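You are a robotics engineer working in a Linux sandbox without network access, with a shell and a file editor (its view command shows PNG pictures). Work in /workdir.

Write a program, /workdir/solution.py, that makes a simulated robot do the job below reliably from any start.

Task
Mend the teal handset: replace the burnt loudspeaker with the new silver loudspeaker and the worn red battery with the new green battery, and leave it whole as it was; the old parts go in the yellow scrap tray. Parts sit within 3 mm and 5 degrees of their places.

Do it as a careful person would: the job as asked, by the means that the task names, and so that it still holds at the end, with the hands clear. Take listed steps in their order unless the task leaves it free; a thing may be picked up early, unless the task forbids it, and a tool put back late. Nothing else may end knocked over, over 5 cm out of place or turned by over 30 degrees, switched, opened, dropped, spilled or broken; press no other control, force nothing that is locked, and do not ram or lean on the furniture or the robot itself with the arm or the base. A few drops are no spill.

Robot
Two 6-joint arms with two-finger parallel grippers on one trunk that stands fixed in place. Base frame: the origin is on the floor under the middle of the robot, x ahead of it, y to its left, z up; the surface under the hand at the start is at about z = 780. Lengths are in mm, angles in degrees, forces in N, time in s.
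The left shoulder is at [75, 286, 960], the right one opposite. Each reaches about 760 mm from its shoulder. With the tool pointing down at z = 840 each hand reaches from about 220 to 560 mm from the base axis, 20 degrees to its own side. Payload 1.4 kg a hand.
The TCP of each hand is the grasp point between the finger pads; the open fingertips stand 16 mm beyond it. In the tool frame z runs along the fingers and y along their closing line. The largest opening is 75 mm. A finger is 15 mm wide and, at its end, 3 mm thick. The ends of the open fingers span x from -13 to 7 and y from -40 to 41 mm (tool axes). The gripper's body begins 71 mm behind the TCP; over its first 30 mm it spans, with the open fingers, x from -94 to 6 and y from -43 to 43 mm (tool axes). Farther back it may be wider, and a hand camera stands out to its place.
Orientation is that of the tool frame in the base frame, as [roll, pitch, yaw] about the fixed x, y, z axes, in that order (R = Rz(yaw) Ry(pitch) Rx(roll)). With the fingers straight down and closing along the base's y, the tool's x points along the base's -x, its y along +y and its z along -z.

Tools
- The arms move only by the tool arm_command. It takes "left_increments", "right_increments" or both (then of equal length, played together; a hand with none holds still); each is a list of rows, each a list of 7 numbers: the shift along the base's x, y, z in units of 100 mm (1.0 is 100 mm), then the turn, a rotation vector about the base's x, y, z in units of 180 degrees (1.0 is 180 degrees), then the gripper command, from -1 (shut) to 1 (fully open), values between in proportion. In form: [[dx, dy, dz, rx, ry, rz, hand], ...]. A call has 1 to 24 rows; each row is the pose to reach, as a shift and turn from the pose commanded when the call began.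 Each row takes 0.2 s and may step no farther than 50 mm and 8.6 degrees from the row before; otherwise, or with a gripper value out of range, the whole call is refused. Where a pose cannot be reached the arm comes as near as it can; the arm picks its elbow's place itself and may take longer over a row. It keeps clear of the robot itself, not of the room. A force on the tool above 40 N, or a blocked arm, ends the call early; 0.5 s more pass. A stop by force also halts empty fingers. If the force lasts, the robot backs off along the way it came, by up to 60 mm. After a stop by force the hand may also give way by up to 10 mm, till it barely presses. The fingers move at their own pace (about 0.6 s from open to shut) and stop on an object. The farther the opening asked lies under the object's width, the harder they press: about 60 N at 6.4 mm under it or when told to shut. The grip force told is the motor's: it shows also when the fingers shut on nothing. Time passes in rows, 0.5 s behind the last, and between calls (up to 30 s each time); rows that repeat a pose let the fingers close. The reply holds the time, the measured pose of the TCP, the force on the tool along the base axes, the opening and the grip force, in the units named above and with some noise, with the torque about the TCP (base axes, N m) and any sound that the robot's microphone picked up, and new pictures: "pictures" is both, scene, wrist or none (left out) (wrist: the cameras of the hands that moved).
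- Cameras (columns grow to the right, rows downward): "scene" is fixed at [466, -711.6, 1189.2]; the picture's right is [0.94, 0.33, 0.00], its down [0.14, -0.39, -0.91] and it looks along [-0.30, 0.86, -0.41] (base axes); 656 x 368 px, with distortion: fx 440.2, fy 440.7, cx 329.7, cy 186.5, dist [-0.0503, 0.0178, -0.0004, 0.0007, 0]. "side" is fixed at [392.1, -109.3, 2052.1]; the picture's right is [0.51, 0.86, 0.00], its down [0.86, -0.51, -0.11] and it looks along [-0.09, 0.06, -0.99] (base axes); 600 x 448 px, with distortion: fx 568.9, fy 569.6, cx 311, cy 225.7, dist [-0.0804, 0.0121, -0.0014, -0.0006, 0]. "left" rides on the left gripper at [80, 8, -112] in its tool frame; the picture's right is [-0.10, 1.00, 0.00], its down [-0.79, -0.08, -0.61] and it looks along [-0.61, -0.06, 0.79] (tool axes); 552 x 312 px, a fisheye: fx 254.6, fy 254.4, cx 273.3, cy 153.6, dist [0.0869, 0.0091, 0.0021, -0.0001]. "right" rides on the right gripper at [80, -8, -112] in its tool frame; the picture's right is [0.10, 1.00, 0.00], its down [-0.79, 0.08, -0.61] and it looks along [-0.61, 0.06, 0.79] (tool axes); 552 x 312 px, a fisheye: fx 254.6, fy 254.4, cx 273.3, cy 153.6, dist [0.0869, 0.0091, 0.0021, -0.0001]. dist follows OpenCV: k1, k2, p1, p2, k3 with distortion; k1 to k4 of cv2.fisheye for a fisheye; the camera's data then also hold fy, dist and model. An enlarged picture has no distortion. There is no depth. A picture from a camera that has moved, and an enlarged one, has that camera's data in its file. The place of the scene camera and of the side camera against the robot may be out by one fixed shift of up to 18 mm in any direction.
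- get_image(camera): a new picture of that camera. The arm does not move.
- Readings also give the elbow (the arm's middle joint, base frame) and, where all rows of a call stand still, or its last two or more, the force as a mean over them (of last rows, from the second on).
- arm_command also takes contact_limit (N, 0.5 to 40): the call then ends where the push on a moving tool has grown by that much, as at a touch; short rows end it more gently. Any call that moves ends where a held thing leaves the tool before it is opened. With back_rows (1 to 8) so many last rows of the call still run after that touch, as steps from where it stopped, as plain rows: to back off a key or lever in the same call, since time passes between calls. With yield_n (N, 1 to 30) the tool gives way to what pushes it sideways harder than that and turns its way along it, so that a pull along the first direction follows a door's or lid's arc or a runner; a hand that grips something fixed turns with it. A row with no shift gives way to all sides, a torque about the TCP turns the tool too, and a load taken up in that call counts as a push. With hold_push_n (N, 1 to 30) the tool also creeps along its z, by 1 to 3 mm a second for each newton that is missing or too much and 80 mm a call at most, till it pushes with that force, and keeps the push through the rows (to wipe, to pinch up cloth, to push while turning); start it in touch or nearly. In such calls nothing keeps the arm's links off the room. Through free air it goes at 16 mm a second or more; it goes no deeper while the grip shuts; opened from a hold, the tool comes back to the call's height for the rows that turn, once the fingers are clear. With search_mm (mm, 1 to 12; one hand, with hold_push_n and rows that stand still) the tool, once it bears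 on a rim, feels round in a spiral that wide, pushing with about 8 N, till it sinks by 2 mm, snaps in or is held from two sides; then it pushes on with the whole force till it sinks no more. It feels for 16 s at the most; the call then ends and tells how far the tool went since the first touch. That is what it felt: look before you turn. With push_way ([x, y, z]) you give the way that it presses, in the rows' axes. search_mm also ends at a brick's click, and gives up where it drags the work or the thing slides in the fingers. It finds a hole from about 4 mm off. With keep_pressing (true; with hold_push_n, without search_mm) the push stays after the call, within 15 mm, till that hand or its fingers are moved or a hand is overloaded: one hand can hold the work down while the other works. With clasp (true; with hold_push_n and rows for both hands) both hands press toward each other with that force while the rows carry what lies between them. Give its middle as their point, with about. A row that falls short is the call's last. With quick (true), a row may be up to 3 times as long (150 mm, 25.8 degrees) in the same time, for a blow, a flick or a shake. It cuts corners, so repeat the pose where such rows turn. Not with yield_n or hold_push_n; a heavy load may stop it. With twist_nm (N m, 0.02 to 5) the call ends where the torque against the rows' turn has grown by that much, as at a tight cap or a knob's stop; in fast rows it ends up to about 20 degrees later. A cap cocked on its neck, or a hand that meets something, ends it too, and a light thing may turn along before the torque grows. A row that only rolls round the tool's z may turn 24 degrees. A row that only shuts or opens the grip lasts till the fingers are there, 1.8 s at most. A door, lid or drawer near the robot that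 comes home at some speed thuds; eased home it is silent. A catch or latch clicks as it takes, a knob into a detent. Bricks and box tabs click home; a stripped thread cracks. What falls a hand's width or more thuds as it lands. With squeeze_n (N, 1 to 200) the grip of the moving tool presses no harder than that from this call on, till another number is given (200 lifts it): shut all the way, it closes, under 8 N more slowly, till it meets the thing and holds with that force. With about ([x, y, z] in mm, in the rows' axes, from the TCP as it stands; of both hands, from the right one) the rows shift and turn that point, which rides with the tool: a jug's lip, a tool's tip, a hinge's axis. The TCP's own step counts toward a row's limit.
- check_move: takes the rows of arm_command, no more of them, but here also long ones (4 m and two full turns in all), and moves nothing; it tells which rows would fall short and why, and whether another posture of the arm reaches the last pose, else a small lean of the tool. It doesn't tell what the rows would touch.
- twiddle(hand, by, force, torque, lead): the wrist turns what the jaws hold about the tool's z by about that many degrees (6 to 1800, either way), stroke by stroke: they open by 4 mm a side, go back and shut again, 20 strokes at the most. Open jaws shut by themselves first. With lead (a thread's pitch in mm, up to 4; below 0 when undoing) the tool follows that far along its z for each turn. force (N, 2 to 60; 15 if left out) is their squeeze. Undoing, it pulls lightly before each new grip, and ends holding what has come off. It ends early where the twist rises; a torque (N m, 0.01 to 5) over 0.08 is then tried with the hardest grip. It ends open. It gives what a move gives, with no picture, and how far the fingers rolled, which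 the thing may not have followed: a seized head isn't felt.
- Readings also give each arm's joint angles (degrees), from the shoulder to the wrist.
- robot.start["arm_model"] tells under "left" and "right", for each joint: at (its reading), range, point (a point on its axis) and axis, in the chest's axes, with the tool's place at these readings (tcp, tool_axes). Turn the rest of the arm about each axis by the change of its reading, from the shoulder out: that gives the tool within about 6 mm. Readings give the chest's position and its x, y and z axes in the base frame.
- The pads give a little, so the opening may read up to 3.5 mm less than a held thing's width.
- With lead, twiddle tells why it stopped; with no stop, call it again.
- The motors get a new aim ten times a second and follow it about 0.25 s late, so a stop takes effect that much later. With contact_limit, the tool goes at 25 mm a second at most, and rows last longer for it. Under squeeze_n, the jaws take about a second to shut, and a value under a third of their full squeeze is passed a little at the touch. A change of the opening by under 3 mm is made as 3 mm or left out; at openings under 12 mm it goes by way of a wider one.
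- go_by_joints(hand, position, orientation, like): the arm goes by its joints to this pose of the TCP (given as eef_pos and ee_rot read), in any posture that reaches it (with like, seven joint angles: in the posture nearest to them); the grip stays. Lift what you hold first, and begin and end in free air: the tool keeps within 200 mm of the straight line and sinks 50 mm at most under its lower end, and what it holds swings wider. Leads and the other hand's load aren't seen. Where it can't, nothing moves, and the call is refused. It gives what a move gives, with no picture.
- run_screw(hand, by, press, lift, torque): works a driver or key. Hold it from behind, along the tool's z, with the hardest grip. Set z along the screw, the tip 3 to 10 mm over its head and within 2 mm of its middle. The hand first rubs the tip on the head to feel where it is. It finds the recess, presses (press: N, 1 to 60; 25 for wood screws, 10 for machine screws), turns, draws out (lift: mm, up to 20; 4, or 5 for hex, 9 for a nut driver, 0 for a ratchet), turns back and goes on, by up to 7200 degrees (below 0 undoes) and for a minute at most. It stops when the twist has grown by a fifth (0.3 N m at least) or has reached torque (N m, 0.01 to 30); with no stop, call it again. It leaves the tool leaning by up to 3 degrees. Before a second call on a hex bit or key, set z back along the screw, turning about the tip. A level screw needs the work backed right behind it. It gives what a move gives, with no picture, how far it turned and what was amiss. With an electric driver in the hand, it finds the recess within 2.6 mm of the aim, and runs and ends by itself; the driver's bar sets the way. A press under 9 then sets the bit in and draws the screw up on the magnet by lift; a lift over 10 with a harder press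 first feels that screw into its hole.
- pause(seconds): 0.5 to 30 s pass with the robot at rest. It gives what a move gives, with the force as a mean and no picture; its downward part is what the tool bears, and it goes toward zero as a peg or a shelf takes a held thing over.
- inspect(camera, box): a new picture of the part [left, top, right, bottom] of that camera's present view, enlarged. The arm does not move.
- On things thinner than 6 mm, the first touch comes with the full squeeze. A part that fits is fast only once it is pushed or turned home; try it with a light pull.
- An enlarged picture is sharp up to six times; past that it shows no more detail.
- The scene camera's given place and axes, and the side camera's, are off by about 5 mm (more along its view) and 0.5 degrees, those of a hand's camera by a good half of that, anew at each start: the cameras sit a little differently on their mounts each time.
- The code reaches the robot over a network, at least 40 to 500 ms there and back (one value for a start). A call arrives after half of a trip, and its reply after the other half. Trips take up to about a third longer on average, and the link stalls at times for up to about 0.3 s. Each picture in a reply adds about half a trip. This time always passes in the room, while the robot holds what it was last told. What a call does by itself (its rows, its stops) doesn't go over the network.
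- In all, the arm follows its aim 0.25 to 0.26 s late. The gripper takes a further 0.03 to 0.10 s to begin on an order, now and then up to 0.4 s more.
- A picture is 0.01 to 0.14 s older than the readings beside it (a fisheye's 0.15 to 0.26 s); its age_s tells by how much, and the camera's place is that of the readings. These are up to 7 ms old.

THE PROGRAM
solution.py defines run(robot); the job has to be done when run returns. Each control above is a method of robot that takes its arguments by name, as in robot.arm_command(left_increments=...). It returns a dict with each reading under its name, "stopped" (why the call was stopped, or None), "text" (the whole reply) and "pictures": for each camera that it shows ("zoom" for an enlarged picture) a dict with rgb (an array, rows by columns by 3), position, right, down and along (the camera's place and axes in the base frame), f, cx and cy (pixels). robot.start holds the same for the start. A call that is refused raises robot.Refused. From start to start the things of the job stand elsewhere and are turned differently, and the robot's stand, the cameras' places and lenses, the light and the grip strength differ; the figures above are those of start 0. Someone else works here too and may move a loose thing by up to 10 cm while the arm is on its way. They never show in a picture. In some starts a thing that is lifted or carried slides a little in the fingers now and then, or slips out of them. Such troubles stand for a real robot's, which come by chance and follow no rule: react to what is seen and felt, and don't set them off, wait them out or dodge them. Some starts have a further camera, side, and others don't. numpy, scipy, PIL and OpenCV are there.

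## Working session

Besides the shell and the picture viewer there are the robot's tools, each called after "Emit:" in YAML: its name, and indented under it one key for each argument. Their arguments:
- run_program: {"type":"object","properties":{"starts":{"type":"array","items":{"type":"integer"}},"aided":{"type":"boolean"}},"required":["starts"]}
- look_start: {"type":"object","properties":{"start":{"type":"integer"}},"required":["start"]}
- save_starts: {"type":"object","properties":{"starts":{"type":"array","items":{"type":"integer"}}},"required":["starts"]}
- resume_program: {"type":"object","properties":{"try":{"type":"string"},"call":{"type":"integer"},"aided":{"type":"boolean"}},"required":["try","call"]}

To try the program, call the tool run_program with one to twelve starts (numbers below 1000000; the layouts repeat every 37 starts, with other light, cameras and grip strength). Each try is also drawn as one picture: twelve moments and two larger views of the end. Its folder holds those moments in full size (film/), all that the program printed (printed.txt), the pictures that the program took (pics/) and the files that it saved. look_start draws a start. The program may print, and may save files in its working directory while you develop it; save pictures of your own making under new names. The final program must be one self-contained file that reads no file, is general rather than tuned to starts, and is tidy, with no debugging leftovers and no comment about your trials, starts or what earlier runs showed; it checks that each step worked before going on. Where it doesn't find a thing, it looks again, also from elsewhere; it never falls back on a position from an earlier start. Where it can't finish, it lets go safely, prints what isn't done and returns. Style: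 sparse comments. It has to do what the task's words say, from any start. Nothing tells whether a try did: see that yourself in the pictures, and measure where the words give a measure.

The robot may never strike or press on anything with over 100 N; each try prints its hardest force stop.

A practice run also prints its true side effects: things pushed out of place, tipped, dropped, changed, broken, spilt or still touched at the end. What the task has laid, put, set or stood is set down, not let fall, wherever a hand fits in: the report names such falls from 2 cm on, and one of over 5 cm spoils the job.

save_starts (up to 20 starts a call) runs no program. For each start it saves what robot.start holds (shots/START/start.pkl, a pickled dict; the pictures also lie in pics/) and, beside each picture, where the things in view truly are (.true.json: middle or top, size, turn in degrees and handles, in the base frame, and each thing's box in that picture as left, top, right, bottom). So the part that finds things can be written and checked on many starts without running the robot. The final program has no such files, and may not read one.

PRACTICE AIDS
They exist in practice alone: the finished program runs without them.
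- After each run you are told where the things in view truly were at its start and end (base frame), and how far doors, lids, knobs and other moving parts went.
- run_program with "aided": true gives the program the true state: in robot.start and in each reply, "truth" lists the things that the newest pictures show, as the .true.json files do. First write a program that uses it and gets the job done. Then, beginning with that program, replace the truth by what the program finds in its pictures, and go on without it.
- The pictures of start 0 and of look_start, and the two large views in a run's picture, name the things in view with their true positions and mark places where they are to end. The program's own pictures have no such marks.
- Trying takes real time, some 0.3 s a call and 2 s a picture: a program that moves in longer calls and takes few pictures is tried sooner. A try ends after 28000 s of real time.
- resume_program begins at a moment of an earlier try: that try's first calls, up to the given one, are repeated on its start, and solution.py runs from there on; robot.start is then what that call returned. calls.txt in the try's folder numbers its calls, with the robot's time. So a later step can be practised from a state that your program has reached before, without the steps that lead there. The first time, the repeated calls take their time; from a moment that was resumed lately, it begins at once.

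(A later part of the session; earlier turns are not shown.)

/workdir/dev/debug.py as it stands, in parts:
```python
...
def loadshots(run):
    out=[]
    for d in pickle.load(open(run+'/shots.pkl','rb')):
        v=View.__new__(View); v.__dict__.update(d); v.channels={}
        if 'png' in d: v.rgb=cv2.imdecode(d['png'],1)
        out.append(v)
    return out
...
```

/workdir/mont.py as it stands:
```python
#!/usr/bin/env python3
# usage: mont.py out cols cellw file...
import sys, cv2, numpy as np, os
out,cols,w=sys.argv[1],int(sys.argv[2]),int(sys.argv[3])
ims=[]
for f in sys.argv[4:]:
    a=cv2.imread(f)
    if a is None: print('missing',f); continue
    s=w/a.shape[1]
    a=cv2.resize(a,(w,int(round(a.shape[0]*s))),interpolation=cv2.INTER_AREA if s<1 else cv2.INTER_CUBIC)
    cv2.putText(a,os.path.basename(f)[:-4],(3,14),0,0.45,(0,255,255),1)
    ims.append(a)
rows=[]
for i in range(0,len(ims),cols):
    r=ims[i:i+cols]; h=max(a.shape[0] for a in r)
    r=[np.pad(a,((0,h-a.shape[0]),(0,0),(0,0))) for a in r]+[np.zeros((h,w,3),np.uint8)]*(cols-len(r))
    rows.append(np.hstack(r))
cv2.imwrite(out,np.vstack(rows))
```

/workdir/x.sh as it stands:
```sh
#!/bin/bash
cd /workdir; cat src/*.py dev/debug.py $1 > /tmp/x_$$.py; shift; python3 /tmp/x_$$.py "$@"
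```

```bash
cd /workdir && awk '/^STEP 8/,/^STEP 9/' runs/043_start22/log.txt | sed -n 1,125p | cut -c1-190; cat dev/show.py
```

```text
STEP 8 call 220
  * install c220 silver loudspeaker
  * take c220 silver loudspeaker right lean 0 yaw 0
  * find c220 silver loudspeaker 
        c221 l t272 n11 [-136.5  342.9   85.4] -> [267.8 476.  189.9] F [2.1 1.5 0.8] op 75.1 q108/73
        c222 pause [267.9 475.7 189.9]
        c223 r t276 n9 [196.2 208.5 -86.4] -> [ 459.6 -278.3  103.3] F [-3.4 -0.5  0.3] op 74.5 q95/56
        c224 pause [ 459.7 -278.2  103.4]
        c225 r t278 n1 [ 0.4  1.3 -0.5] -> [ 461.  -276.3  103.9] F [-2.7 -1.2 -0.6] op 74.5 q94/56
        c226 pause [ 461.1 -276.3  104. ]
      see v45 c227 r silver_loudspeaker 1.00 56 at [ 455.15 -282.73   18.01] [-1.67  0.76 20.53] moved [-2.3  -5.28  5.25]
        c228 r t281 n2 [  0.2  -3.7 -40.4] -> [ 460.8 -277.6   63.5] F [-1.7 -0.4  0.2] op 32.3 q98/49
        c229 pause [ 460.9 -277.6   63.5]
      see v46 c230 r silver_loudspeaker 1.00 56 at [ 455.65 -282.17   20.3 ] [-2.99  0.65 20.54] moved [0.62 0.28 2.31]
        c231 r t283 n2 [  0.3  -0.  -17.2] -> [ 461. -277.   47.] F [-0.5 -0.3  1.4] op 32.3 q100/46
        c232 pause [ 460.9 -277.    47.1]
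      see v47 c233 r silver_loudspeaker 1.00 56 at [ 455.67 -281.06   20.28] [-2.88  0.51 20.54] moved [0.41 1.03 0.04]
        c234 r t286 n3 [  0.1   0.  -11.6] -> [ 460.1 -277.7   34.7] F [-1.  -0.2  0.9] op 32.3 q102/43
        c235 pause [ 460.1 -277.7   34.7]
      see v48 c236 r silver_loudspeaker 1.00 56 at [ 455.44 -280.76   19.51] [-1.99  0.72 20.53] moved [-0.09  0.4  -0.75]
        c237 r t288 n1 [ 0.2  0.1 -0.9] -> [ 460.4 -278.3   33.2] F [-2.2 -0.4  0.1] op 32.3 q101/43
        c238 pause [ 460.5 -278.4   33.3]
      see v49 c239 r silver_loudspeaker 1.00 56 at [ 455.69 -281.93   19.32] [-1.86  0.63 20.53] moved [-0.18 -1.18 -0.23]
        c240 r t291 n3 [0. 0. 0.] -> [ 461.5 -277.9   33.3] F [0.1 0.2 1.4] op 18.7 q101/43
        c241 r t292 n3 [ 0.6  0.  29.3] -> [ 460.6 -277.2   60.5] F [ 3.4 -0.1 -1.8] op 18.7 q99/48
        c242 pause [ 460.1 -277.4   60.9]
      see v50 c243 r silver_loudspeaker 1.00 56 at [ 454.97 -280.6    46.97] [-2.09  0.2  20.54] moved [0.92 0.54 0.09]
  * carry_over c243 right handset 
        c244 r t297 n12 [-54.2 224.5   0.6] -> [406.5 -51.2  64.9] F [-3.1 -1.7 -0.4] op 18.7 q75/59
        c245 pause [406.7 -51.   64.9]
      see v51 c246 r silver_loudspeaker 1.00 56 at [400.29 -51.33  51.04] [ 1.05  0.19 -0.74] moved [-0.54  0.48  0.18]
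      see v52 c247 r handset 1.00 363 at [400.96 -91.92  16.96] [ 0.2  -0.02 -0.73] moved [0.72 3.85 0.32]
  * insert c247 right silver loudspeaker
  * gauge c247 right silver loudspeaker
        c248 r t300 n5 [ -3.4   2.7 -15.9] -> [403.6 -50.5  48.7] F [-0.9 -1.4  1.5] op 18.7 q77/56
        c249 pause [403.6 -50.4  48.7]
      see v53 c250 r silver_loudspeaker 1.00 56 at [397.06 -51.39  34.82] [ 0.38  0.17 -0.44] moved [-0.13 -0.54 -0.03]
      see v54 c251 r handset 1.00 366 at [400.4  -91.09  16.82] [ 0.22 -0.25 -0.56] moved [-0.56  0.82 -0.14]
    misfit silver loudspeaker [-3.68 -2.01 12.23  0.16  0.41  0.12] F [-0.7 -0.7  0.4] held [ 0.26 42.36 19.95]
        c252 r t302 n2 [-0.7  1.6 -5.5] -> [403.7 -48.5  42.4] F [ 0.3 -1.5 -0.5] op 18.7 q77/56
        c253 pause [403.7 -48.5  42.4]
      see v55 c254 r silver_loudspeaker 1.00 56 at [396.96 -49.26  28.64] [ 0.34  0.27 -0.44] moved [-0.2   0.24  0.12]
      see v56 c255 r handset 0.99 364 at [400.22 -90.93  16.92] [ 0.24 -0.22 -0.55] moved [-0.18  0.16  0.1 ]
    misfit silver loudspeaker [-3.65 -0.07  5.93  0.1   0.49  0.11] F [-0.3 -1.   0.5] held [ 0.46 42.12 19.83]
        c256 r t306 n6 [ 0.   0.  -8.7] -> [404.1 -48.4  37.8] F [3.4 2.4 6.7] op 18.7 q78/54
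        c257 pause [404.1 -48.5  37.8]
      see v57 c258 r silver_loudspeaker 1.00 56 at [397.74 -49.38  23.84] [ 0.86 -0.06 -0.44] moved [ 0.35 -0.12 -0.16]
      see v58 c259 r handset 0.98 360 at [400.66 -91.58  16.14] [ 0.31 -0.15 -0.71] moved [ 0.43 -0.65 -0.78]
    misfit silver loudspeaker [-3.42  0.47  1.87  0.55  0.1   0.27] F [3.  1.8 7.4] held [ 0.11 42.21 19.99]
        c260 r t309 n5 [ 0.  0. 10.] -> [404.2 -49.2  40.6] F [ 1.2  0.4 -0.5] op 18.7 q77/55
        c261 pause [404.2 -49.2  40.7]
      see v59 c262 r silver_loudspeaker 1.00 56 at [397.81 -49.96  27.19] [ 0.68  0.12 -0.44] moved [-0.02  0.14  0.43]
      see v60 c263 r handset 0.99 361 at [400.89 -91.77  17.31] [ 0.34 -0.23 -0.77] moved [ 0.24 -0.18  1.17]
    misfit silver loudspeaker [-3.6  -0.16  4.41  0.34  0.35  0.33] F [ 1.4  1.1 -0.7] held [ 0.12 42.32 19.18]
        c264 r t312 n2 [ 4.7 -0.7  3.3] -> [407.4 -48.2  46.3] F [-3.6 -4.2 -0.1] op 18.7 q76/56
        c265 pause [407.6 -48.   46.5]
      see v61 c266 r silver_loudspeaker 1.00 56 at [401.22 -48.66  32.63] [ 0.62 -0.38 -0.83] moved [-0.07  0.31 -0.68]
      see v62 c267 r handset 1.00 366 at [400.78 -91.86  16.87] [ 0.28 -0.12 -0.78] moved [-0.11 -0.09 -0.44]
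    misfit silver loudspeaker [-0.09  1.29 10.31  0.34 -0.26 -0.04] F [-0.9 -1.3  0.2] held [ 0.17 42.24 19.47]
        c268 r t314 n2 [ 0.  -0.5 -6. ] -> [407.4 -50.1  40.3] F [-3.5 -3.5  0.2] op 18.7 q77/56
        c269 pause [407.6 -49.9  40.6]
      see v63 c270 r silver_loudspeaker 1.00 56 at [401.23 -50.49  26.64] [ 0.31 -0.49 -0.93] moved [ 0.01  0.35 -0.49]
      see v64 c271 r handset 1.00 369 at [400.83 -91.71  16.87] [ 0.28 -0.21 -0.75] moved [ 0.05  0.15 -0.  ]
    misfit silver loudspeaker [-0.07 -0.72  4.34  0.03 -0.28 -0.17] F [-1.7 -0.9  0.2] held [ 0.14 42.13 19.57]
        c272 r t317 n1 [0.  0.3 0.2] -> [407.7 -49.9  40.6] F [-2.5 -1.8  0.4] op 18.7 q77/56
        c273 pause [407.7 -49.9  40.5]
      see v65 c274 r silver_loudspeaker 1.00 56 at [401.26 -50.52  26.71] [ 0.28 -0.52 -0.93] moved [-0.1   0.21 -0.22]
      see v66 c275 r handset 1.00 367 at [400.78 -91.72  16.9 ] [ 0.29 -0.26 -0.74] moved [-0.05 -0.02  0.03]
    misfit silver loudspeaker [ 0.02 -0.74  4.36 -0.01 -0.26 -0.18] F [-0.8 -1.7 -1.3] held [ 0.21 42.16 19.41]
        c276 r t319 n1 [0.  0.3 0. ] -> [408.8 -49.4  39.6] F [-1.6 -2.2  0.5] op 18.7 q76/56
        c277 pause [408.9 -49.3  39.6]
      see v67 c278 r silver_loudspeaker 1.00 56 at [402.18 -49.97  26.05] [ 0.25 -0.15 -0.93] moved [-0.27  0.18 -0.18]
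      see v68 c279 r handset 1.00 367 at [400.83 -92.45  16.85] [ 0.26 -0.2  -0.81] moved [ 0.06 -0.72 -0.04]
    misfit silver loudspeaker [ 0.79  0.53  3.77 -0.    0.04 -0.12] F [-1.7 -1.1 -0.2] held [ 0.46 42.22 19.2 ]
        c280 r t322 n1 [-0.  -0.6  0.1] -> [408.9 -49.3  39.6] F [-1.1 -1.6 -0.3] op 18.7 q76/56
        c281 pause [408.9 -49.3  39.6]
      see v69 c282 r silver_loudspeaker 1.00 56 at [402.2  -49.96  26.06] [ 0.26 -0.17 -0.93] moved [-0.    0.25 -0.37]
      see v70 c283 r handset 1.00 365 at [400.77 -92.41  16.89] [ 0.27 -0.19 -0.81] moved [-0.06  0.03  0.03]
    misfit silver loudspeaker [ 0.87  0.51  3.74 -0.01  0.02 -0.12] F [-1.4 -0.7  0. ] held [ 0.44 42.21 19.19]
        c284 r t325 n6 [ 0.   0.  -6.5] -> [408.4 -49.4  37.5] F [1.5 2.2 7.4] op 18.7 q76/55
        c285 pause [408.4 -49.4  37.5]
      see v71 c286 r silver_loudspeaker 1.00 56 at [402.03 -49.94  23.48] [ 0.23 -0.23 -0.93] moved [ 0.3   0.35 -0.86]
      see v72 c287 r handset 1.00 367 at [400.94 -92.15  15.93] [ 0.28 -0.15 -0.81] moved [ 0.16  0.26 -0.95]
    misfit silver loudspeaker [ 0.54  0.26  2.1  -0.05 -0.08 -0.12] F [2.4 2.5 7.1] held [ 0.12 42.11 19.66]
        c288 r t332 n24 [0. 0. 0.] -> [407.9 -48.6  37.6] F [2.3 2.2 7.6] op 18.7 q76/55
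        c289 pause [407.9 -48.6  37.6]
      see v73 c290 r silver_loudspeaker 1.00 56 at [401.53 -49.54  23.86] [ 0.18 -0.47 -0.73] moved [-0.04 -0.11 -0.09]
      see v74 c291 r handset 1.00 367 at [400.46 -91.51  16.13] [ 0.32 -0.17 -0.72] moved [-0.48  0.64  0.2 ]
    misfit silver loudspeaker [ 0.59  0.03  2.25 -0.15 -0.3  -0.  ] F [1.9 2.8 6.1] held [ 0.14 42.44 19.36]
        c292 r t335 n5 [ 0.  0. 10.] -> [407.9 -50.5  41.7] F [ 0.3  0.7 -0.8] op 18.7 q76/56
  * gauge c292 right silver loudspeaker
        c293 r t336 n2 [-5.6  1.   2.5] -> [403.2 -49.6  45.8] F [ 2.5  2.5 -0.4] op 18.7 q77/57
        c294 pause [403.2 -49.6  45.7]
      see v75 c295 r silver_loudspeaker 1.00 56 at [396.98 -50.34  32.1 ] [-0.07 -0.14 -0.63] moved [ 0.14  0.47 -0.27]
      see v76 c296 r handset 0.99 362 at [400.13 -90.55  17.13] [ 0.38 -0.2  -0.63] moved [-0.34  0.96  0.99]
    misfit silver loudspeaker [-3.53 -1.74  9.48 -0.44  0.06 -0.  ] F [ 2.   1.3 -0.4] held [-0.02 42.21 19.25]
        c297 r t339 n2 [-0.7  1.1 -3.9] -> [402.2 -47.7  42.8] F [ 3.3  2.7 -0.8] op 18.7 q77/56
        c298 pause [401.6 -48.2  42.1]
        c299 pause [401.6 -48.3  42.1]
      see v77 c300 r silver_loudspeaker 1.00 56 at [395.01 -48.91  28.09] [ 0.2  -0.05 -0.64] moved [-0.37  0.33 -0.81]
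      see v78 c301 r handset 0.98 354 at [400.39 -90.69  17.05] [ 0.4  -0.22 -0.61] moved [ 0.26 -0.13 -0.08]
    misfit silver loudspeaker [-5.78 -0.21  5.53 -0.2   0.17 -0.02] F [1.9 1.4 0.2] held [ 0.33 42.13 19.67]
        c302 r t343 n6 [ 0.   0.  -8.3] -> [402.2 -48.2  37.7] F [3.2 2.3 7.7] op 18.7 q78/54
        c303 pause [402.2 -48.2  37.7]
      see v79 c304 r silver_loudspeaker 1.00 56 at [395.64 -49.33  24.02] [ 0.81 -0.45 -0.72] moved [-0.02 -0.28 -0.01]
      see v80 c305 r handset 0.97 351 at [400.33 -91.54  15.95] [ 0.4  -0.11 -0.74] moved [-0.06 -0.86 -1.1 ]
    misfit silver loudspeaker [-5.18  0.23  2.55  0.41 -0.33  0.02] F [2.4 4.  7.3] held [ 0.32 42.61 19.28]
        c306 r t346 n5 [ 0.  0. 10.] -> [401.7 -48.5  42.4] F [ 0.5  0.  -0.1] op 18.7 q78/56
        c307 pause [401.7 -48.5  42.4]
      see v81 c308 r silver_loudspeaker 1.00 56 at [395.22 -49.19  28.94] [ 0.78 -0.31 -0.63] moved [ 0.07  0.69 -0.21]
      see v82 c309 r handset 0.97 352 at [400.4  -91.    17.26] [ 0.45 -0.14 -0.68] moved [0.07 0.55 1.31]
    misfit silver loudspeaker [-5.64  0.04  5.82  0.33 -0.16  0.05] F [-0.3  0.8 -1.7] held [ 0.24 41.97 19.41]
        c310 r t349 n2 [ 5.3 -0.6  3.4] -> [406.8 -47.8  47.7] F [-3.7 -3.8  0.2] op 18.7 q75/58
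        c311 pause [406.9 -47.5  48. ]
      see v83 c312 r silver_loudspeaker 1.00 56 at [400.26 -48.45  34.4 ] [ 0.42 -0.01 -0.73] moved [-0.15 -0.19 -0.23]
      see v84 c313 r handset 1.00 356 at [400.84 -92.54  16.88] [ 0.27 -0.15 -0.86] moved [ 0.46 -1.54 -0.37]
    misfit silver loudspeaker [-1.2   2.37 11.78  0.15  0.15  0.13] F [-1.8 -0.6 -0.5] held [ 0.4  42.21 19.56]
        c314 r t352 n2 [ 0.9 -1.6 -6.6] -> [407.6 -49.1  42.4] F [-0.4 -0.4  1.2] op 18.7 q75/57
        c315 pause [407.6 -49.1  42.4]
      see v85 c316 r silver_loudspeaker 1.00 56 at [401.01 -49.9   28.81] [ 0.23  0.09 -0.84] moved [ 0.07  0.21 -0.1 ]
      see v86 c317 r handset 1.00 367 at [401.08 -92.33  16.99] [ 0.31 -0.19 -0.83] moved [0.24 0.22 0.11]
    misfit silver loudspeaker [-0.65  0.68  6.06 -0.08  0.28 -0.01] F [-0.7 -0.6  0.8] held [ 0.32 42.05 19.57]
        c318 r t355 n6 [ 0.   0.  -8.8] -> [407.2 -49.9  36.9] F [-0.3  1.6 10.3] op 18.7 q76/56
        c319 pause [407.1 -49.9  36.9]
      see v87 c320 r silver_loudspeaker 1.00 56 at [401.06 -50.66  23.36] [ 0.06 -0.07 -0.83] moved [ 0.53  0.11 -0.01]
# overlays: x.sh dev/show.py cols cellw run:n ...
class R: start=pickle.load(open('/workdir/shots/0/start.pkl','rb'))
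J=Job(R); JOB[0]=None
P={p.name.replace(' ','_'):p for p in J.parts+[J.tray,J.handset]}; P['holder']=Thing('holder',FROM_THE_SIDE,HOLDER_SOLID,None)
out=[]; C={}
for a in sys.argv[3:]:
    run,n=a.split(':'); run=run.replace('_','_start')
    if run not in C: C[run]=loadshots('runs/'+run)
    v=C[run][int(n)]; f='/tmp/%s_%s.jpg'%(run,n); out.append(f)
    if not getattr(v,'fits',None): cv2.imwrite(f,v.rgb[...,::-1]); continue
    J.set_inside([P[k.replace(' ','_')] for k in v.inside]); t=P[v.thing]
    for s in v.hidden:
        s=s[s[:,2]>5]
        if len(s)>2: v.rgb0=v.rgb
    overlay(v,t.edges,v.fits[0][1][0],f); im=cv2.imread(f)
    for s in v.hidden:
        s=s[s[:,2]>5]
        if len(s)>2: cv2.polylines(im,[cv2.convexHull((v.pixels(s)*1.5).clip(-2e4,2e4).astype(np.int32))],True,(255,0,255),1)
    cv2.imwrite(f,im)
import subprocess; subprocess.run(['python3','mont.py','/tmp/m.jpg']+sys.argv[1:3]+out)
```

```bash
cd /workdir && cat > dev/raw.py <<'EOF'
# raw pictures: x.sh dev/raw.py cols cellw run:n ...
out=[]; C={}
for a in sys.argv[3:]:
    run,n=a.split(':'); run=run.replace('_','_start')
    if run not in C: C[run]=loadshots('runs/'+run)
    v=C[run][int(n)]; f='/tmp/%s_%s.jpg'%(run,n); out.append(f); cv2.imwrite(f,v.rgb[...,::-1])
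import subprocess; subprocess.run(['python3','mont.py','/tmp/m.jpg']+sys.argv[1:3]+out)
EOF
grep -n "see v" runs/043_start22/log.txt | awk '/c59[0-9]/' | cut -c1-120; ./x.sh dev/raw.py 2 750 043_22:49 043_22:50 043_22:57 043_22:71
```

```text
729:      see v201 c591 r silver_loudspeaker 1.00 56 at [400.9  -50.25  22.89] [ 0.29 -0.21 -0.71] moved [0.11 0.62 0.06
730:      see v202 c592 r handset 1.00 365 at [401.11 -91.85  16.26] [ 0.28 -0.17 -0.8 ] moved [ 0.14  0.6  -0.65]
740:      see v203 c599 r silver_loudspeaker 1.00 56 at [402.31 -50.67  23.88] [-0.08  0.03 -0.8 ] moved [ 0.65 -0.53  1
```

View /tmp/m.jpg

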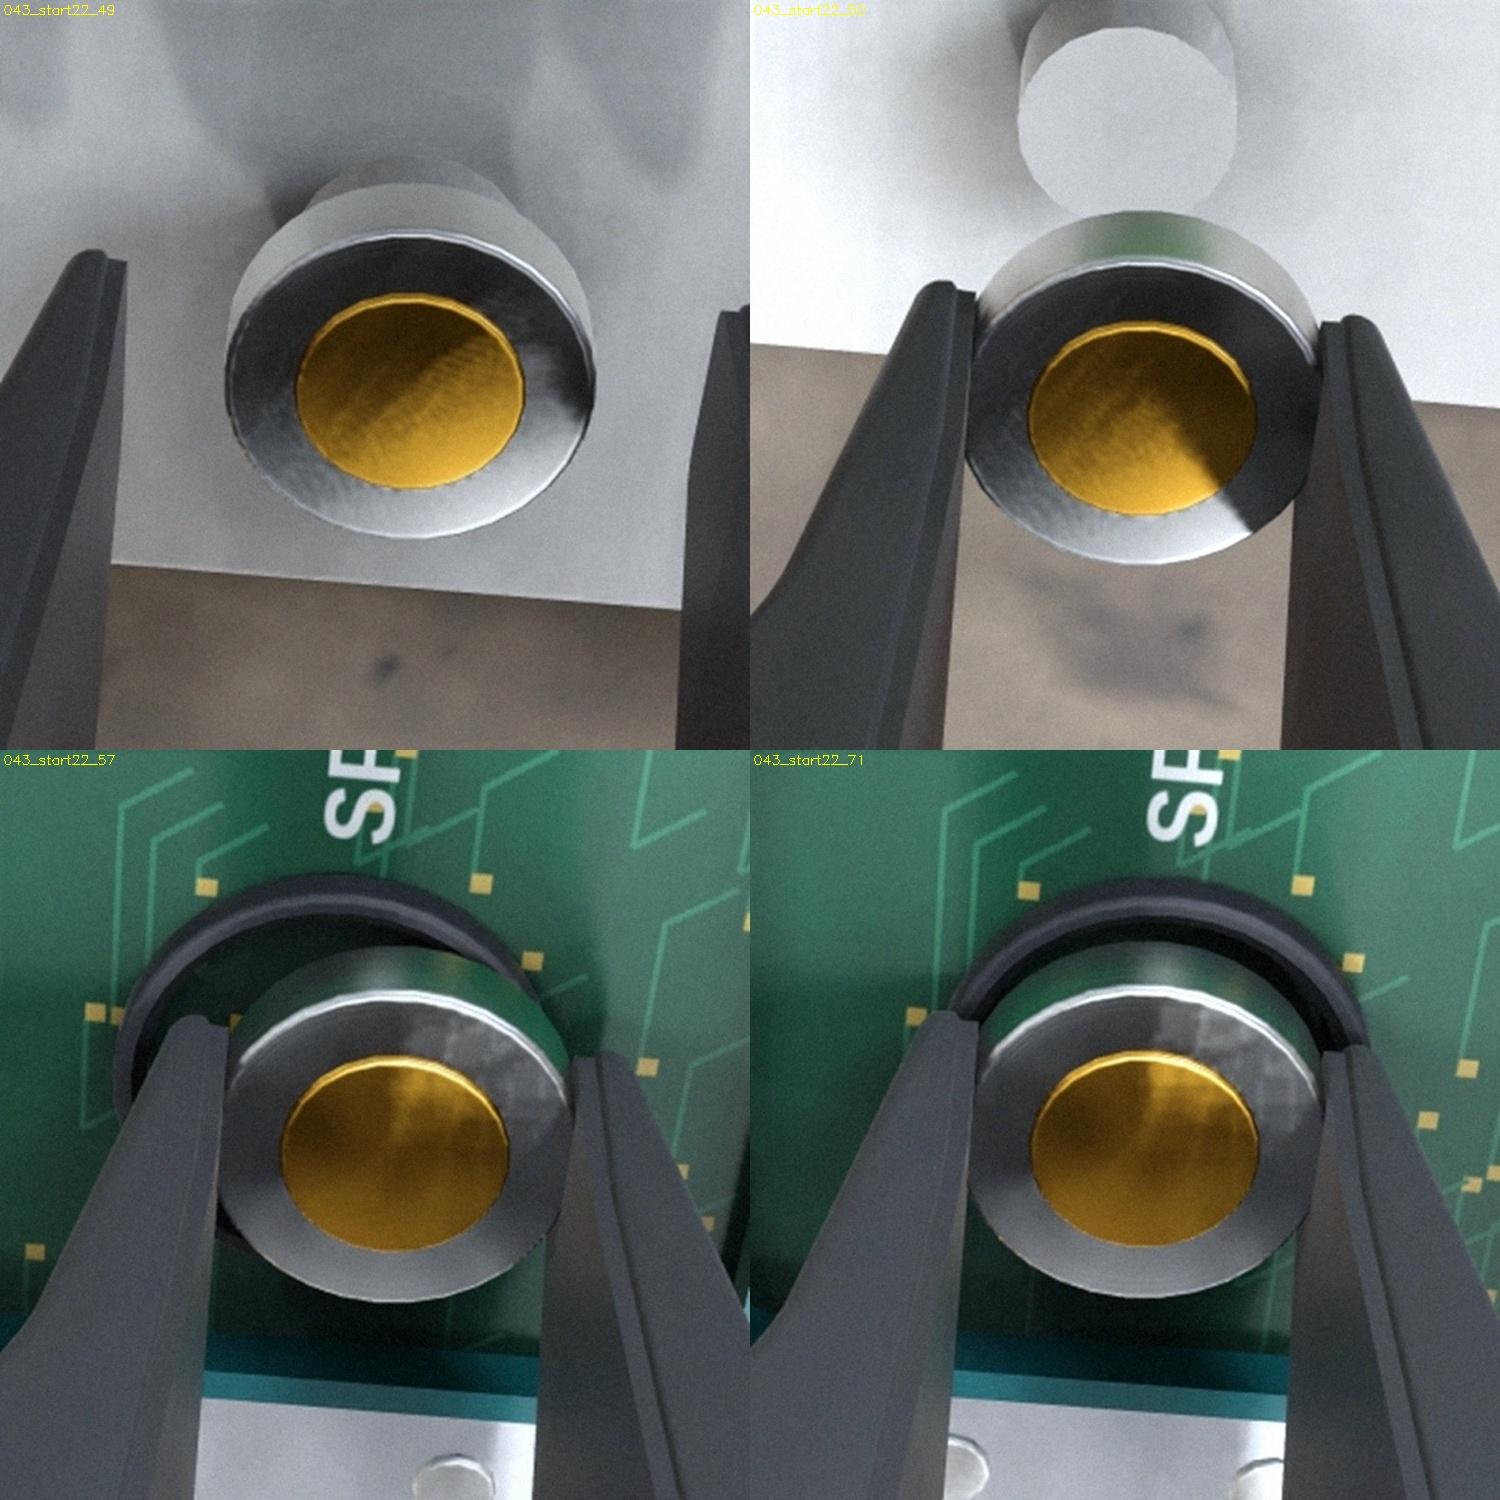

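```bash
cd /workdir && for d in runs/043_* runs/042_*; do echo "== $d $(grep 'tips v' $d/log.txt | awk '{print $2,$3,$4,$5,$6,$7}' | sort -k1,1 -k2,2r | awk '!s[$1]++' | tr '\n' ' ')"; awk '/^STEP 8/,/^STEP 9/' $d/log.txt | grep -E "misfit|\* take" | sed 's/[][]/ /g' | awk '/take/{print "   ",$0} /misfit.*held/{ if ($13>2.4) printf "       miss %.1f %.1f z %.2f held %.2f tip %.2f F %.1f\n",$4,$5,$6,$17,$6+$17,$13}' | head -12; done 2>&1 | cut -c1-150
```

```text
== runs/043_start12 v2 0.93 [ 0.58 -0.29 -0.99] v6 1.00 [ 0.56 -1.55 -1.43] 
      * take c230 silver loudspeaker right lean 0 yaw 0
      * take c260 silver loudspeaker left lean 0 yaw 0
       miss -4.7 0.5 z 1.47 held 19.85 tip 21.32 F 6.0
       miss 0.1 -0.1 z 1.27 held 19.63 tip 20.90 F 6.4
== runs/043_start13 v2 1.00 [ 3.77 1.46 -4.19] v6 1.00 [ 1.15 2.65 -7.45] 
      * take c302 silver loudspeaker right lean 4 yaw 0
       miss -3.4 -0.4 z 2.02 held 19.14 tip 21.16 F 5.7
       miss -0.4 -0.1 z 2.12 held 18.91 tip 21.03 F 2.8
       miss -0.3 -0.1 z 2.12 held 18.88 tip 21.00 F 3.2
       miss -3.3 -2.0 z 2.26 held 18.67 tip 20.93 F 4.6
       miss 0.2 -0.5 z 2.06 held 18.64 tip 20.70 F 6.1
       miss 0.3 -0.5 z 2.03 held 18.65 tip 20.68 F 7.5
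       miss -4.5 -0.8 z 2.23 held 18.65 tip 20.88 F 4.4
       miss 0.3 0.3 z 2.05 held 18.95 tip 21.00 F 3.6
       miss 1.0 -0.7 z 2.10 held 18.71 tip 20.81 F 2.6
      * take c461 silver loudspeaker right lean 4 yaw 0
       miss -4.7 0.1 z 1.98 held 21.56 tip 23.54 F 4.4
== runs/043_start16 v2 1.00 [ 1.23 -2.04 1.15] v6 0.98 [ 1.6 0.22 -2.39] 
      * take c226 silver loudspeaker right lean 0 yaw 0
       miss -3.7 0.7 z 2.29 held 19.81 tip 22.10 F 7.0
       miss -0.1 0.1 z -0.24 held 20.13 tip 19.89 F 4.7
== runs/043_start17 v2 1.00 [ 5.37 -2.45 -8.58] v6 0.95 [-2.89 -2.08 1.93]  
      * take c203 silver loudspeaker right lean 0 yaw 0
       miss -4.6 0.1 z 2.13 held 20.98 tip 23.11 F 10.1
       miss 0.1 0.4 z 0.66 held 20.50 tip 21.16 F 6.2
== runs/043_start22 v10 1.00 [-2.03 -4.34 -1.26]  v4 1.00 [ 1.8 -1.14 -6.93] 
      * take c220 silver loudspeaker right lean 0 yaw 0
       miss -3.4 0.5 z 1.87 held 19.99 tip 21.86 F 7.4
       miss 0.5 0.3 z 2.10 held 19.66 tip 21.76 F 7.1
       miss 0.6 0.0 z 2.25 held 19.36 tip 21.61 F 6.1
       miss -5.2 0.2 z 2.55 held 19.28 tip 21.83 F 7.3
       miss -0.9 0.0 z 2.06 held 19.50 tip 21.56 F 10.7
       miss -0.9 0.1 z 2.01 held 19.40 tip 21.41 F 10.6
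       miss -4.5 -1.4 z 2.15 held 19.45 tip 21.60 F 6.6
       miss -0.4 -0.3 z 2.06 held 19.66 tip 21.72 F 7.3
       miss -0.4 -0.3 z 2.15 held 19.55 tip 21.70 F 8.7
      * take c370 silver loudspeaker right lean 0 yaw 0
       miss -4.8 0.3 z 1.97 held 19.81 tip 21.78 F 5.3
== runs/043_start7 v4 1.00 [ 4.27 0.06 -5.17] v8 1.00 [-0.71 1.09 -1.53]  
      * take c210 silver loudspeaker right lean 0 yaw 0
      * take c238 silver loudspeaker left lean 0 yaw 0
       miss -4.2 0.1 z 1.52 held 20.53 tip 22.05 F 5.6
       miss -0.7 -0.2 z 1.22 held 20.02 tip 21.24 F 6.6
== runs/042_start1 v2 0.93 [ 1.49 0.95 -1. v6 1.00 [-0.81 -1.35 0.94]  
      * take c192 silver loudspeaker right lean 22 yaw 30
      * take c224 silver loudspeaker right lean 22 yaw 30
      * take c241 silver loudspeaker left lean 0 yaw 0
       miss 1.9 -0.1 z 0.59 held 20.14 tip 20.73 F 7.6
       miss 2.0 0.1 z 0.77 held 20.38 tip 21.15 F 5.0
       miss -0.2 1.3 z 0.69 held 20.05 tip 20.74 F 3.3
      * take c303 silver loudspeaker left lean 4 yaw 0
== runs/042_start10 v2 1.00 [ 3.47 -0.46 2.56] v6 0.95 [-1.22 -2.1 -0.5 ] 
      * take c136 silver loudspeaker right lean 0 yaw 0
== runs/042_start11 v2 1.00 [ 0.22 1.95 -2.48] v8 1.00 [ 0.9 -2.14 -4.77] 
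      * take c173 silver loudspeaker right lean 0 yaw 0
      * take c191 silver loudspeaker left lean 0 yaw 0
       miss 0.1 -0.8 z 0.01 held 20.11 tip 20.12 F 5.1
== runs/042_start12 v2 0.95 [ 0.64 -0.16 -1.15] v6 1.00 [ 0.45 -1.57 -1.28] 
== runs/042_start13 v4 0.98 [ 4.08 1.72 -4.3 v8 1.00 [ 1.31 2.43 -7.27] 
      * take c246 silver loudspeaker right lean 4 yaw 0
       miss 0.3 1.9 z 0.89 held 20.11 tip 21.00 F 4.3
       miss 0.5 1.6 z 0.62 held 20.65 tip 21.27 F 3.0
       miss 0.1 -0.1 z 0.31 held 20.64 tip 20.95 F 4.0
== runs/042_start14 v2 1.00 [ 1.46 -1.42 -0.81] v6 1.00 [ 3.19 -2.28 -6.93] 
      * take c161 silver loudspeaker right lean 0 yaw 0
      * take c179 silver loudspeaker left lean 0 yaw 0
       miss 0.5 0.1 z 1.08 held 19.96 tip 21.04 F 5.8
== runs/042_start15 v2 1.00 [ 0.58 2.28 -0.25] v6 0.93 [-3.95 0.11 2.37]  
      * take c168 silver loudspeaker right lean 4 yaw 0
== runs/042_start22 v13 1.00 [-2.07 -4.49 -1.26]  v4 1.00 [ 1.85 -1.13 -6.68] 
      * take c170 silver loudspeaker right lean 0 yaw 0
       miss -0.7 -0.1 z 0.56 held 20.86 tip 21.42 F 4.2
== runs/042_start7 v4 1.00 [ 4.04 0.44 -5.17] v8 1.00 [-0.56 0.44 -1.76]  
      * take c200 silver loudspeaker right lean 0 yaw 0
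      * take c222 silver loudspeaker left lean 0 yaw 0
       miss 0.8 -0.6 z 0.32 held 20.94 tip 21.26 F 3.7
      * take c263 silver loudspeaker left lean 0 yaw 0
```

```bash
cd /workdir && sed -n 360,400p runs/043_start16/log.txt | cut -c1-200; echo; sed -n 160,200p runs/043_start7/log.txt | cut -c1-200
```

```text
      see v66 c297 r silver_loudspeaker 1.00 56 at [408.59 -14.28  23.97] [-0.51 -0.18 -1.99] moved [-0.03  0.02 -0.11]
      see v67 c298 r handset 0.98 450 at [407.12 -55.6   18.07] [ 0.    0.15 -2.02] moved [-0.01 -0.    0.04]
    misfit silver loudspeaker [ 0.01 -0.32 -0.   -0.5  -0.34  0.02] F [ 0.4 -0.9  0.6]  
STEP 9 call 298
  * install c298 inner frame
  * take c298 inner frame left lean 6 yaw 0
  * find c298 inner frame 
        c299 r t425 n15 [-144.8 -466.    85.4] -> [ 259.9 -471.6  185.1] F [-1.1  0.7 -1. ] op 74.9 q110/73
        c300 pause [ 260.  -471.6  185.1]
        c301 l t430 n14 [  34.8 -468.3  -84.9] -> [294.1   7.9 106.4] F [-1.9  2.9 -1.3] op 74.9 q90/57
        c302 pause [294.3   7.5 106.5]
      see v68 c303 l inner_frame 1.00 200 at [298.14   1.4    6.36] [ 0.08  0.73 -0.82] moved [-4.54  3.11 -0.04]
        c304 l t434 n2 [ -4.    3.3 -48.7] -> [290.6  12.3  58.1] F [ 0.7 -1.5  1. ] op 63.8 q102/41
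        c305 pause [290.6  12.4  58.2]
      see v69 c306 l inner_frame 0.92 184 at [298.75  -0.59   6.2 ] [-0.03  0.9  -1.07] moved [ 0.64 -1.99 -0.14]
        c307 l t437 n2 [  0.3  -2.2 -19.5] -> [291.3  10.6  38.1] F [ 0.5 -0.1  1.1] op 63.8 q104/37
        c308 pause [290.4  10.4  37.9]
        c309 pause [290.3  10.5  37.8]
      see v70 c310 l inner_frame 0.86 172 at [297.97  -1.66   6.22] [ 0.02  0.83 -1.2 ] moved [-0.76 -1.08 -0.  ]
        c311 l t442 n3 [ -0.9  -1.4 -10.9] -> [291.2   8.3  27.3] F [-0.4  0.4  1. ] op 63.8 q104/36
        c312 pause [291.1   8.3  27.3]
      see v71 c313 l inner_frame 0.83 167 at [297.77  -2.24   6.23] [ 0.03  0.83 -1.28] moved [-0.18 -0.58  0.01]
      see v71 c313 l inner_frame 0.65 100 at [295.06  -9.22   6.25] [  1.25   0.16 178.69] moved [ 0.19  0.29 -0.  ]
        c314 l t446 n3 [0. 0. 0.] -> [290.7   8.4  27. ] F [ 0.7 -0.9  1.1] op 52.8 q104/35
        c315 l t448 n2 [0. 0. 0.] -> [290.8   8.5  27. ] F [0.4 0.7 0.2] op 63.8 q104/35
        c316 l t450 n3 [0. 0. 1.] -> [290.8   8.5  27. ] F [0.2 0.4 0.1] op 63.8 q104/35
        c317 l t451 n3 [0. 0. 0.] -> [290.7   8.6  29.4] F [-1.7  2.2  0.1] op 48.6 q104/36  > stopped in row 1 (left hand): the force on the tool passed its limit at 40 N (the readings are from after
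        c318 l t453 n5 [ 0.   0.  45.2] -> [290.3   9.1  73.8] F [-0.1  0.2 -2. ] op 48.6 q100/45
        c319 pause [290.4   9.   73.8]
      see v72 c320 l inner_frame 0.85 171 at [298.42  -1.74  51.12] [ 0.12  2.41 -0.94] moved [0.95 0.09 0.51]
  * carry_over c320 left handset 
        c321 l t457 n7 [109.2 -59.5   0.4] -> [398.6 -50.6  75.5] F [-5.2  4.9 -1.1] op 48.6 q56/62
        c322 pause [398.8 -50.7  75.8]
      see v73 c323 l inner_frame 0.84 169 at [407.34 -61.76  53.18] [-0.3   0.47 -1.64] moved [-0.01 -0.26  0.16]
      see v74 c324 l handset 0.99 129 at [408.71 -48.64  17.1 ] [ 0.23  0.09 -1.43] moved [ 1.35  2.59 -1.56]
  * insert c324 left inner frame
        c325 l t462 n4 [  1.9   2.8 -14.6] -> [399.9 -48.3  60.9] F [-0.4  0.5  0.1] op 48.6 q59/59
        c326 pause [399.9 -48.3  60.9]
      see v75 c327 l inner_frame 0.84 168 at [408.84 -59.16  38.25] [ 0.08 -0.01 -1.54] moved [0.29 0.12 0.02]
      see v76 c328 l handset 0.96 135 at [409.02 -48.91  16.91] [ 0.3   0.2  -1.38] moved [ 0.32 -0.26 -0.19]
    misfit inner frame [-1.27 -0.15 11.72 -0.21 -0.22 -0.16] F [-2.   1.4  0.3] held [ 0.28 11.04 27.95]

        c127 l t144 n3 [0. 0. 0.] -> [411.5  57.4  40.7] F [ 4.7 -2.5  1.7] op 48.6 q77/56
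  * pull_off c127 left
        c128 l t145 n3 [0.  0.  2.5] -> [411.3  57.2  41. ] F [-0.5  1.6 -2.1] op 48.6 q77/57
        c129 l t146 n3 [0.  0.  2.5] -> [410.9  57.   41.5] F [-2.3  2.8 -5.4] op 48.6 q76/57
        c130 l t148 n3 [0.  0.  2.5] -> [410.8  56.8  42.1] F [ 1.   0.3 -8.5] op 48.6 q76/57
        c131 l t149 n3 [0.  0.  2.5] -> [410.2  56.3  42.7] F [ -6.7   5.3 -14.4] op 48.6 q76/58
        c132 l t150 n3 [ -0.  -0. -10.] -> [410.8  56.1  40.6] F [ 4.  -2.6  3.5] op 48.6 q76/57
  * hold_down c132 right 16
        c133 r t154 n15 [  29.9  506.4 -100. ] -> [302.7  37.7  86.5] F [-1.2 -3.1  1.4] op 0.0 q140/-28
        c134 pause [303.6  38.   86.8]
        c135 pause [303.6  38.   86.8]
      see v30 c136 r holder 0.99 179 at [399.75  44.03  20.82] [ 1.95 -0.34 -3.56] moved [ 0.58 -7.02  7.61]
        c137 r t158 n2 [ 43.2  24.1 -29.6] -> [344.4  61.   57.8] F [-0.8 -2.6  1.7] op 0.0 q131/-34
        c138 pause [344.5  60.9  57.6]
        c139 r t160 n3 [  7.4   4.7 -15.6] -> [352.1  64.9  43.9] F [-1.3 -1.4  1. ] op 0.0 q130/-36
        c140 pause [352.1  64.9  43.9]
        c141 r t162 n3 [ 0.  0. -8.] -> [353.5  66.8  39.6] F [-2.  -0.9  2.8] op 0.0 q130/-38
        c142 r t164 n3 [-2.3 -1.2 -5.5] -> [353.5  67.5  39. ] F [0.4 0.7 3.6] op 0.0 q130/-40
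        c143 r t165 n3 [-2.3 -1.2 -5.5] -> [354.5  67.8  38. ] F [-2.9 -2.2  6.7] op 0.0 q130/-43
        c144 r t166 n3 [-2.3 -1.2 -5.5] -> [352.9  68.   37.5] F [0.3 1.1 6.2] op 0.0 q131/-46
        c145 r t168 n3 [-2.3 -1.2 -5.5] -> [353.2  67.6  36.5] F [-1.6 -1.4  8.5] op 0.0 q131/-48
        c146 r t169 n3 [-2.3 -1.2 -5.5] -> [352.4  67.6  35.7] F [-3.7 -2.3 11.8] op 0.0 q131/-50
        c147 r t170 n3 [-2.3 -1.2 -5.5] -> [352.5  67.1  34.9] F [-6.  -3.2 14.4] op 0.0 q132/-53
        c148 r t171 n3 [-2.3 -1.2 -5.5] -> [351.4  66.7  33.8] F [-5.6 -3.2 14.2] op 0.0 q132/-55
        c149 r t172 n3 [-2.3 -1.2 -5.5] -> [350.6  66.3  32.7] F [-4.3 -4.  14.8] op 0.0 q132/-58
        c150 r t174 n3 [-2.3 -1.2 -5.5] -> [350.5  66.2  32.5] F [-4.9 -3.3 16.1] op 0.0 q133/-59  > right hand out of reach, approached as far as the arm can: row 2 (row 2: the arm would meet the rob
        c151 l t175 n3 [0.  0.  2.5] -> [410.8  56.5  41. ] F [ 0.2 -1.  -2.7] op 48.6 q76/57
        c152 l t176 n3 [0.  0.  2.5] -> [411.1  57.1  41.7] F [-2.3  2.3 -7.4] op 48.6 q76/57
        c153 l t177 n3 [0.  0.  2.5] -> [411.   57.1  42. ] F [ -3.4   3.4 -10.5] op 48.6 q76/57
        c154 l t179 n3 [0.  0.  2.5] -> [410.3  56.   42.7] F [  0.4   1.4 -14. ] op 48.6 q76/57
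        c155 l t180 n3 [0.  0.  2.5] -> [410.4  56.1  42.9] F [ -1.2   0.8 -16.1] op 48.6 q76/57
        c156 l t181 n3 [0.  0.  2.5] -> [409.3  57.3  53.7] F [-1.2  1.8 -0.9] op 48.6 q75/59  > heard: pop
        c157 r t184 n12 [17.3  9.4 57.1] -> [350.3  64.5  46.4] F [ 0.   0.8 -0.5] op 0.0 q130/-36
        c158 r t186 n4 [-47.5 -30.2  49.6] -> [302.9  35.8  97.5] F [ 1.2  2.  -1.9] op 0.0 q139/-27
        c159 pause [302.9  35.8  97.3]
        c160 r t191 n15 [ -29.6 -505.8   91. ] -> [ 272.9 -473.2  185.6] F [-2.1  1.3 -0.6] op 0.0 q110/70
        c161 pause [ 273.1 -473.2  185.7]
        c162 r t193 n1 [0.1 1.6 1.3] -> [ 274.  -471.2  187.4] F [-1.9 -0.3 -0.5] op 0.0 q109/71
        c163 pause [ 274.1 -471.2  187.5]
        c164 l t195 n1 [-1.5  1.2  9.5] -> [407.8  59.   63.1] F [ 1.  -0.3 -0.5] op 48.6 q75/60
        c165 pause [407.9  58.9  63.1]
```

```bash
cd /workdir && grep -n -E "see v.* (handset|holder)|\* (hold_down|pull_off|insert|seat)|STEP" runs/043_start12/log.txt | awk '/see v/{printf "%s %s %s | ", $4,$5,$0 ~ /holder/ ? "H":""; sub(/.*at /,""); print substr($0,1,44); next}{print}' | awk 'NR<75' | cut -c1-100
```

```text
1:STEP 0 call 0
c6 r  | [462.72 116.15  31.45] [ 3.01 -1.77 -1.84] m
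c9 r  | [461.1  117.84  31.36] [ 3.   -1.77 -1.71] m
22:STEP 1 call 15
30:STEP 2 call 21
c26 l  | [456.75 109.13  18.67] [0.38 2.77 0.5 ] move
c29 l  | [457.12 109.51  18.85] [0.3  2.75 0.6 ] move
49:STEP 3 call 34
57:STEP 4 call 40
c43 l  | [454.02 106.16  21.5 ] [-0.11  0.02 -1.91] m
c46 l  | [453.76 106.35  21.19] [-0.29  0.02 -1.78] m
c49 l  | [453.74 106.49  20.91] [-0.41  0.07 -1.76] m
c52 l  | [453.76 106.59  21.04] [-0.4   0.09 -1.81] m
c55 l  | [453.78 106.5   21.03] [-0.38  0.09 -1.82] m
77:  * pull_off c56 left
83:  * hold_down c61 right 16
c64 r H | [462.64  97.76  29.63] [ 3.12 -2.79 -3.94] m
117:STEP 5 call 93
c97 l  | [459.18 105.78  20.19] [ 0.06  0.02 -2.  ] m
c100 l  | [458.11 104.23  19.91] [ 0.06 -0.02 -2.26] m
c104 l  | [458.27 104.13  20.05] [ 0.05 -0.   -2.26] m
c107 l  | [458.32 103.92  20.01] [-0.13  0.   -2.26] m
160:STEP 6 call 128
c132 l  | [459.26 104.52  19.46] [ 0.05  0.08 -1.99] m
c135 l  | [458.39 103.79  19.94] [-0.05  0.09 -2.1 ] m
c138 l  | [458.16 103.33  19.44] [-0.07  0.09 -2.18] m
c141 l  | [457.81 102.72  19.31] [-0.05  0.09 -2.2 ] m
178:  * pull_off c142 left
184:  * hold_down c147 right 16
c150 r H | [468.22  97.9   29.76] [ 3.07 -2.74 -4.16] m
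227:STEP 7 call 188
c191 l  | [458.11 106.94  18.46] [ 0.07  0.07 -2.2 ] m
c194 l  | [456.56 106.77  18.69] [-0.21 -0.05 -2.13] m
c197 l  | [456.2  106.14  18.14] [-0.18 -0.03 -2.25] m
c200 l  | [456.32 106.17  17.68] [-0.21 -0.1  -2.19] m
c203 l  | [456.88 106.51  17.86] [-0.18  0.   -2.2 ] m
277:STEP 8 call 230
c285 l  | [456.45 102.65  17.35] [-0.14  0.18 -2.13] m
340:  * insert c285 left silver loudspeaker
c289 l  | [456.64 102.87  17.56] [-0.16  0.22 -2.13] m
c293 l  | [456.37 102.65  17.32] [-0.24  0.18 -2.05] m
c297 l  | [456.27 102.76  16.85] [-0.21  0.29 -2.16] m
c301 l  | [456.52 103.01  17.73] [-0.21  0.25 -2.12] m
c305 l  | [456.7  103.11  17.53] [-0.15  0.21 -2.15] m
c309 l  | [456.34 102.38  17.43] [-0.11  0.22 -2.3 ] m
c313 l  | [456.45 102.84  16.71] [-0.17  0.33 -2.2 ] m
382:  * seat c318 silver loudspeaker
c323 l  | [457.07 103.6   18.1 ] [-0.14  0.18 -1.97] m
c325 l  | [457.04 103.58  18.05] [-0.15  0.18 -1.97] m
393:STEP 9 call 325
c351 l  | [458.04 107.37  18.05] [-0.44  0.41 -2.05] m
424:  * insert c351 left inner frame
c355 l  | [458.69 108.31  18.02] [-0.39  0.39 -1.94] m
c359 l  | [458.5  107.93  17.98] [-0.24  0.38 -1.94] m
c363 l  | [458.43 108.63  17.22] [-0.19  0.5  -1.93] m
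444:  * seat c367 inner frame
c372 l  | [458.04 107.38  18.33] [-0.05  0.27 -2.12] m
c392 l  | [458.42 107.85  18.24] [-0.02  0.27 -2.09] m
474:STEP 10 call 392
c451 l  | [459.04 102.06  19.47] [ 0.17  0.32 -2.27] m
541:  * insert c451 left green battery
c455 l  | [458.87 101.52  19.75] [ 0.1   0.39 -2.27] m
c459 l  | [458.87 101.52  19.42] [ 0.11  0.39 -2.26] m
c463 l  | [459.04 101.66  19.61] [ 0.1   0.42 -2.2 ] m
561:  * seat c467 green battery
c472 l  | [458.98 101.53  20.3 ] [ 0.11  0.18 -2.31] m
c474 l  | [459.01 101.52  20.34] [ 0.11  0.22 -2.27] m
572:STEP 11 call 474
c494 l  | [457.73 102.65  20.09] [-0.08  0.45 -2.2 ] m
597:  * insert c494 left cover
c498 l  | [457.64 102.14  20.22] [-0.15  0.43 -2.22] m
c502 l  | [457.61 102.23  20.05] [-0.08  0.36 -2.25] m
c506 l  | [457.56 102.82  20.  ] [-0.06  0.36 -2.19] m
617:  * seat c510 cover
```

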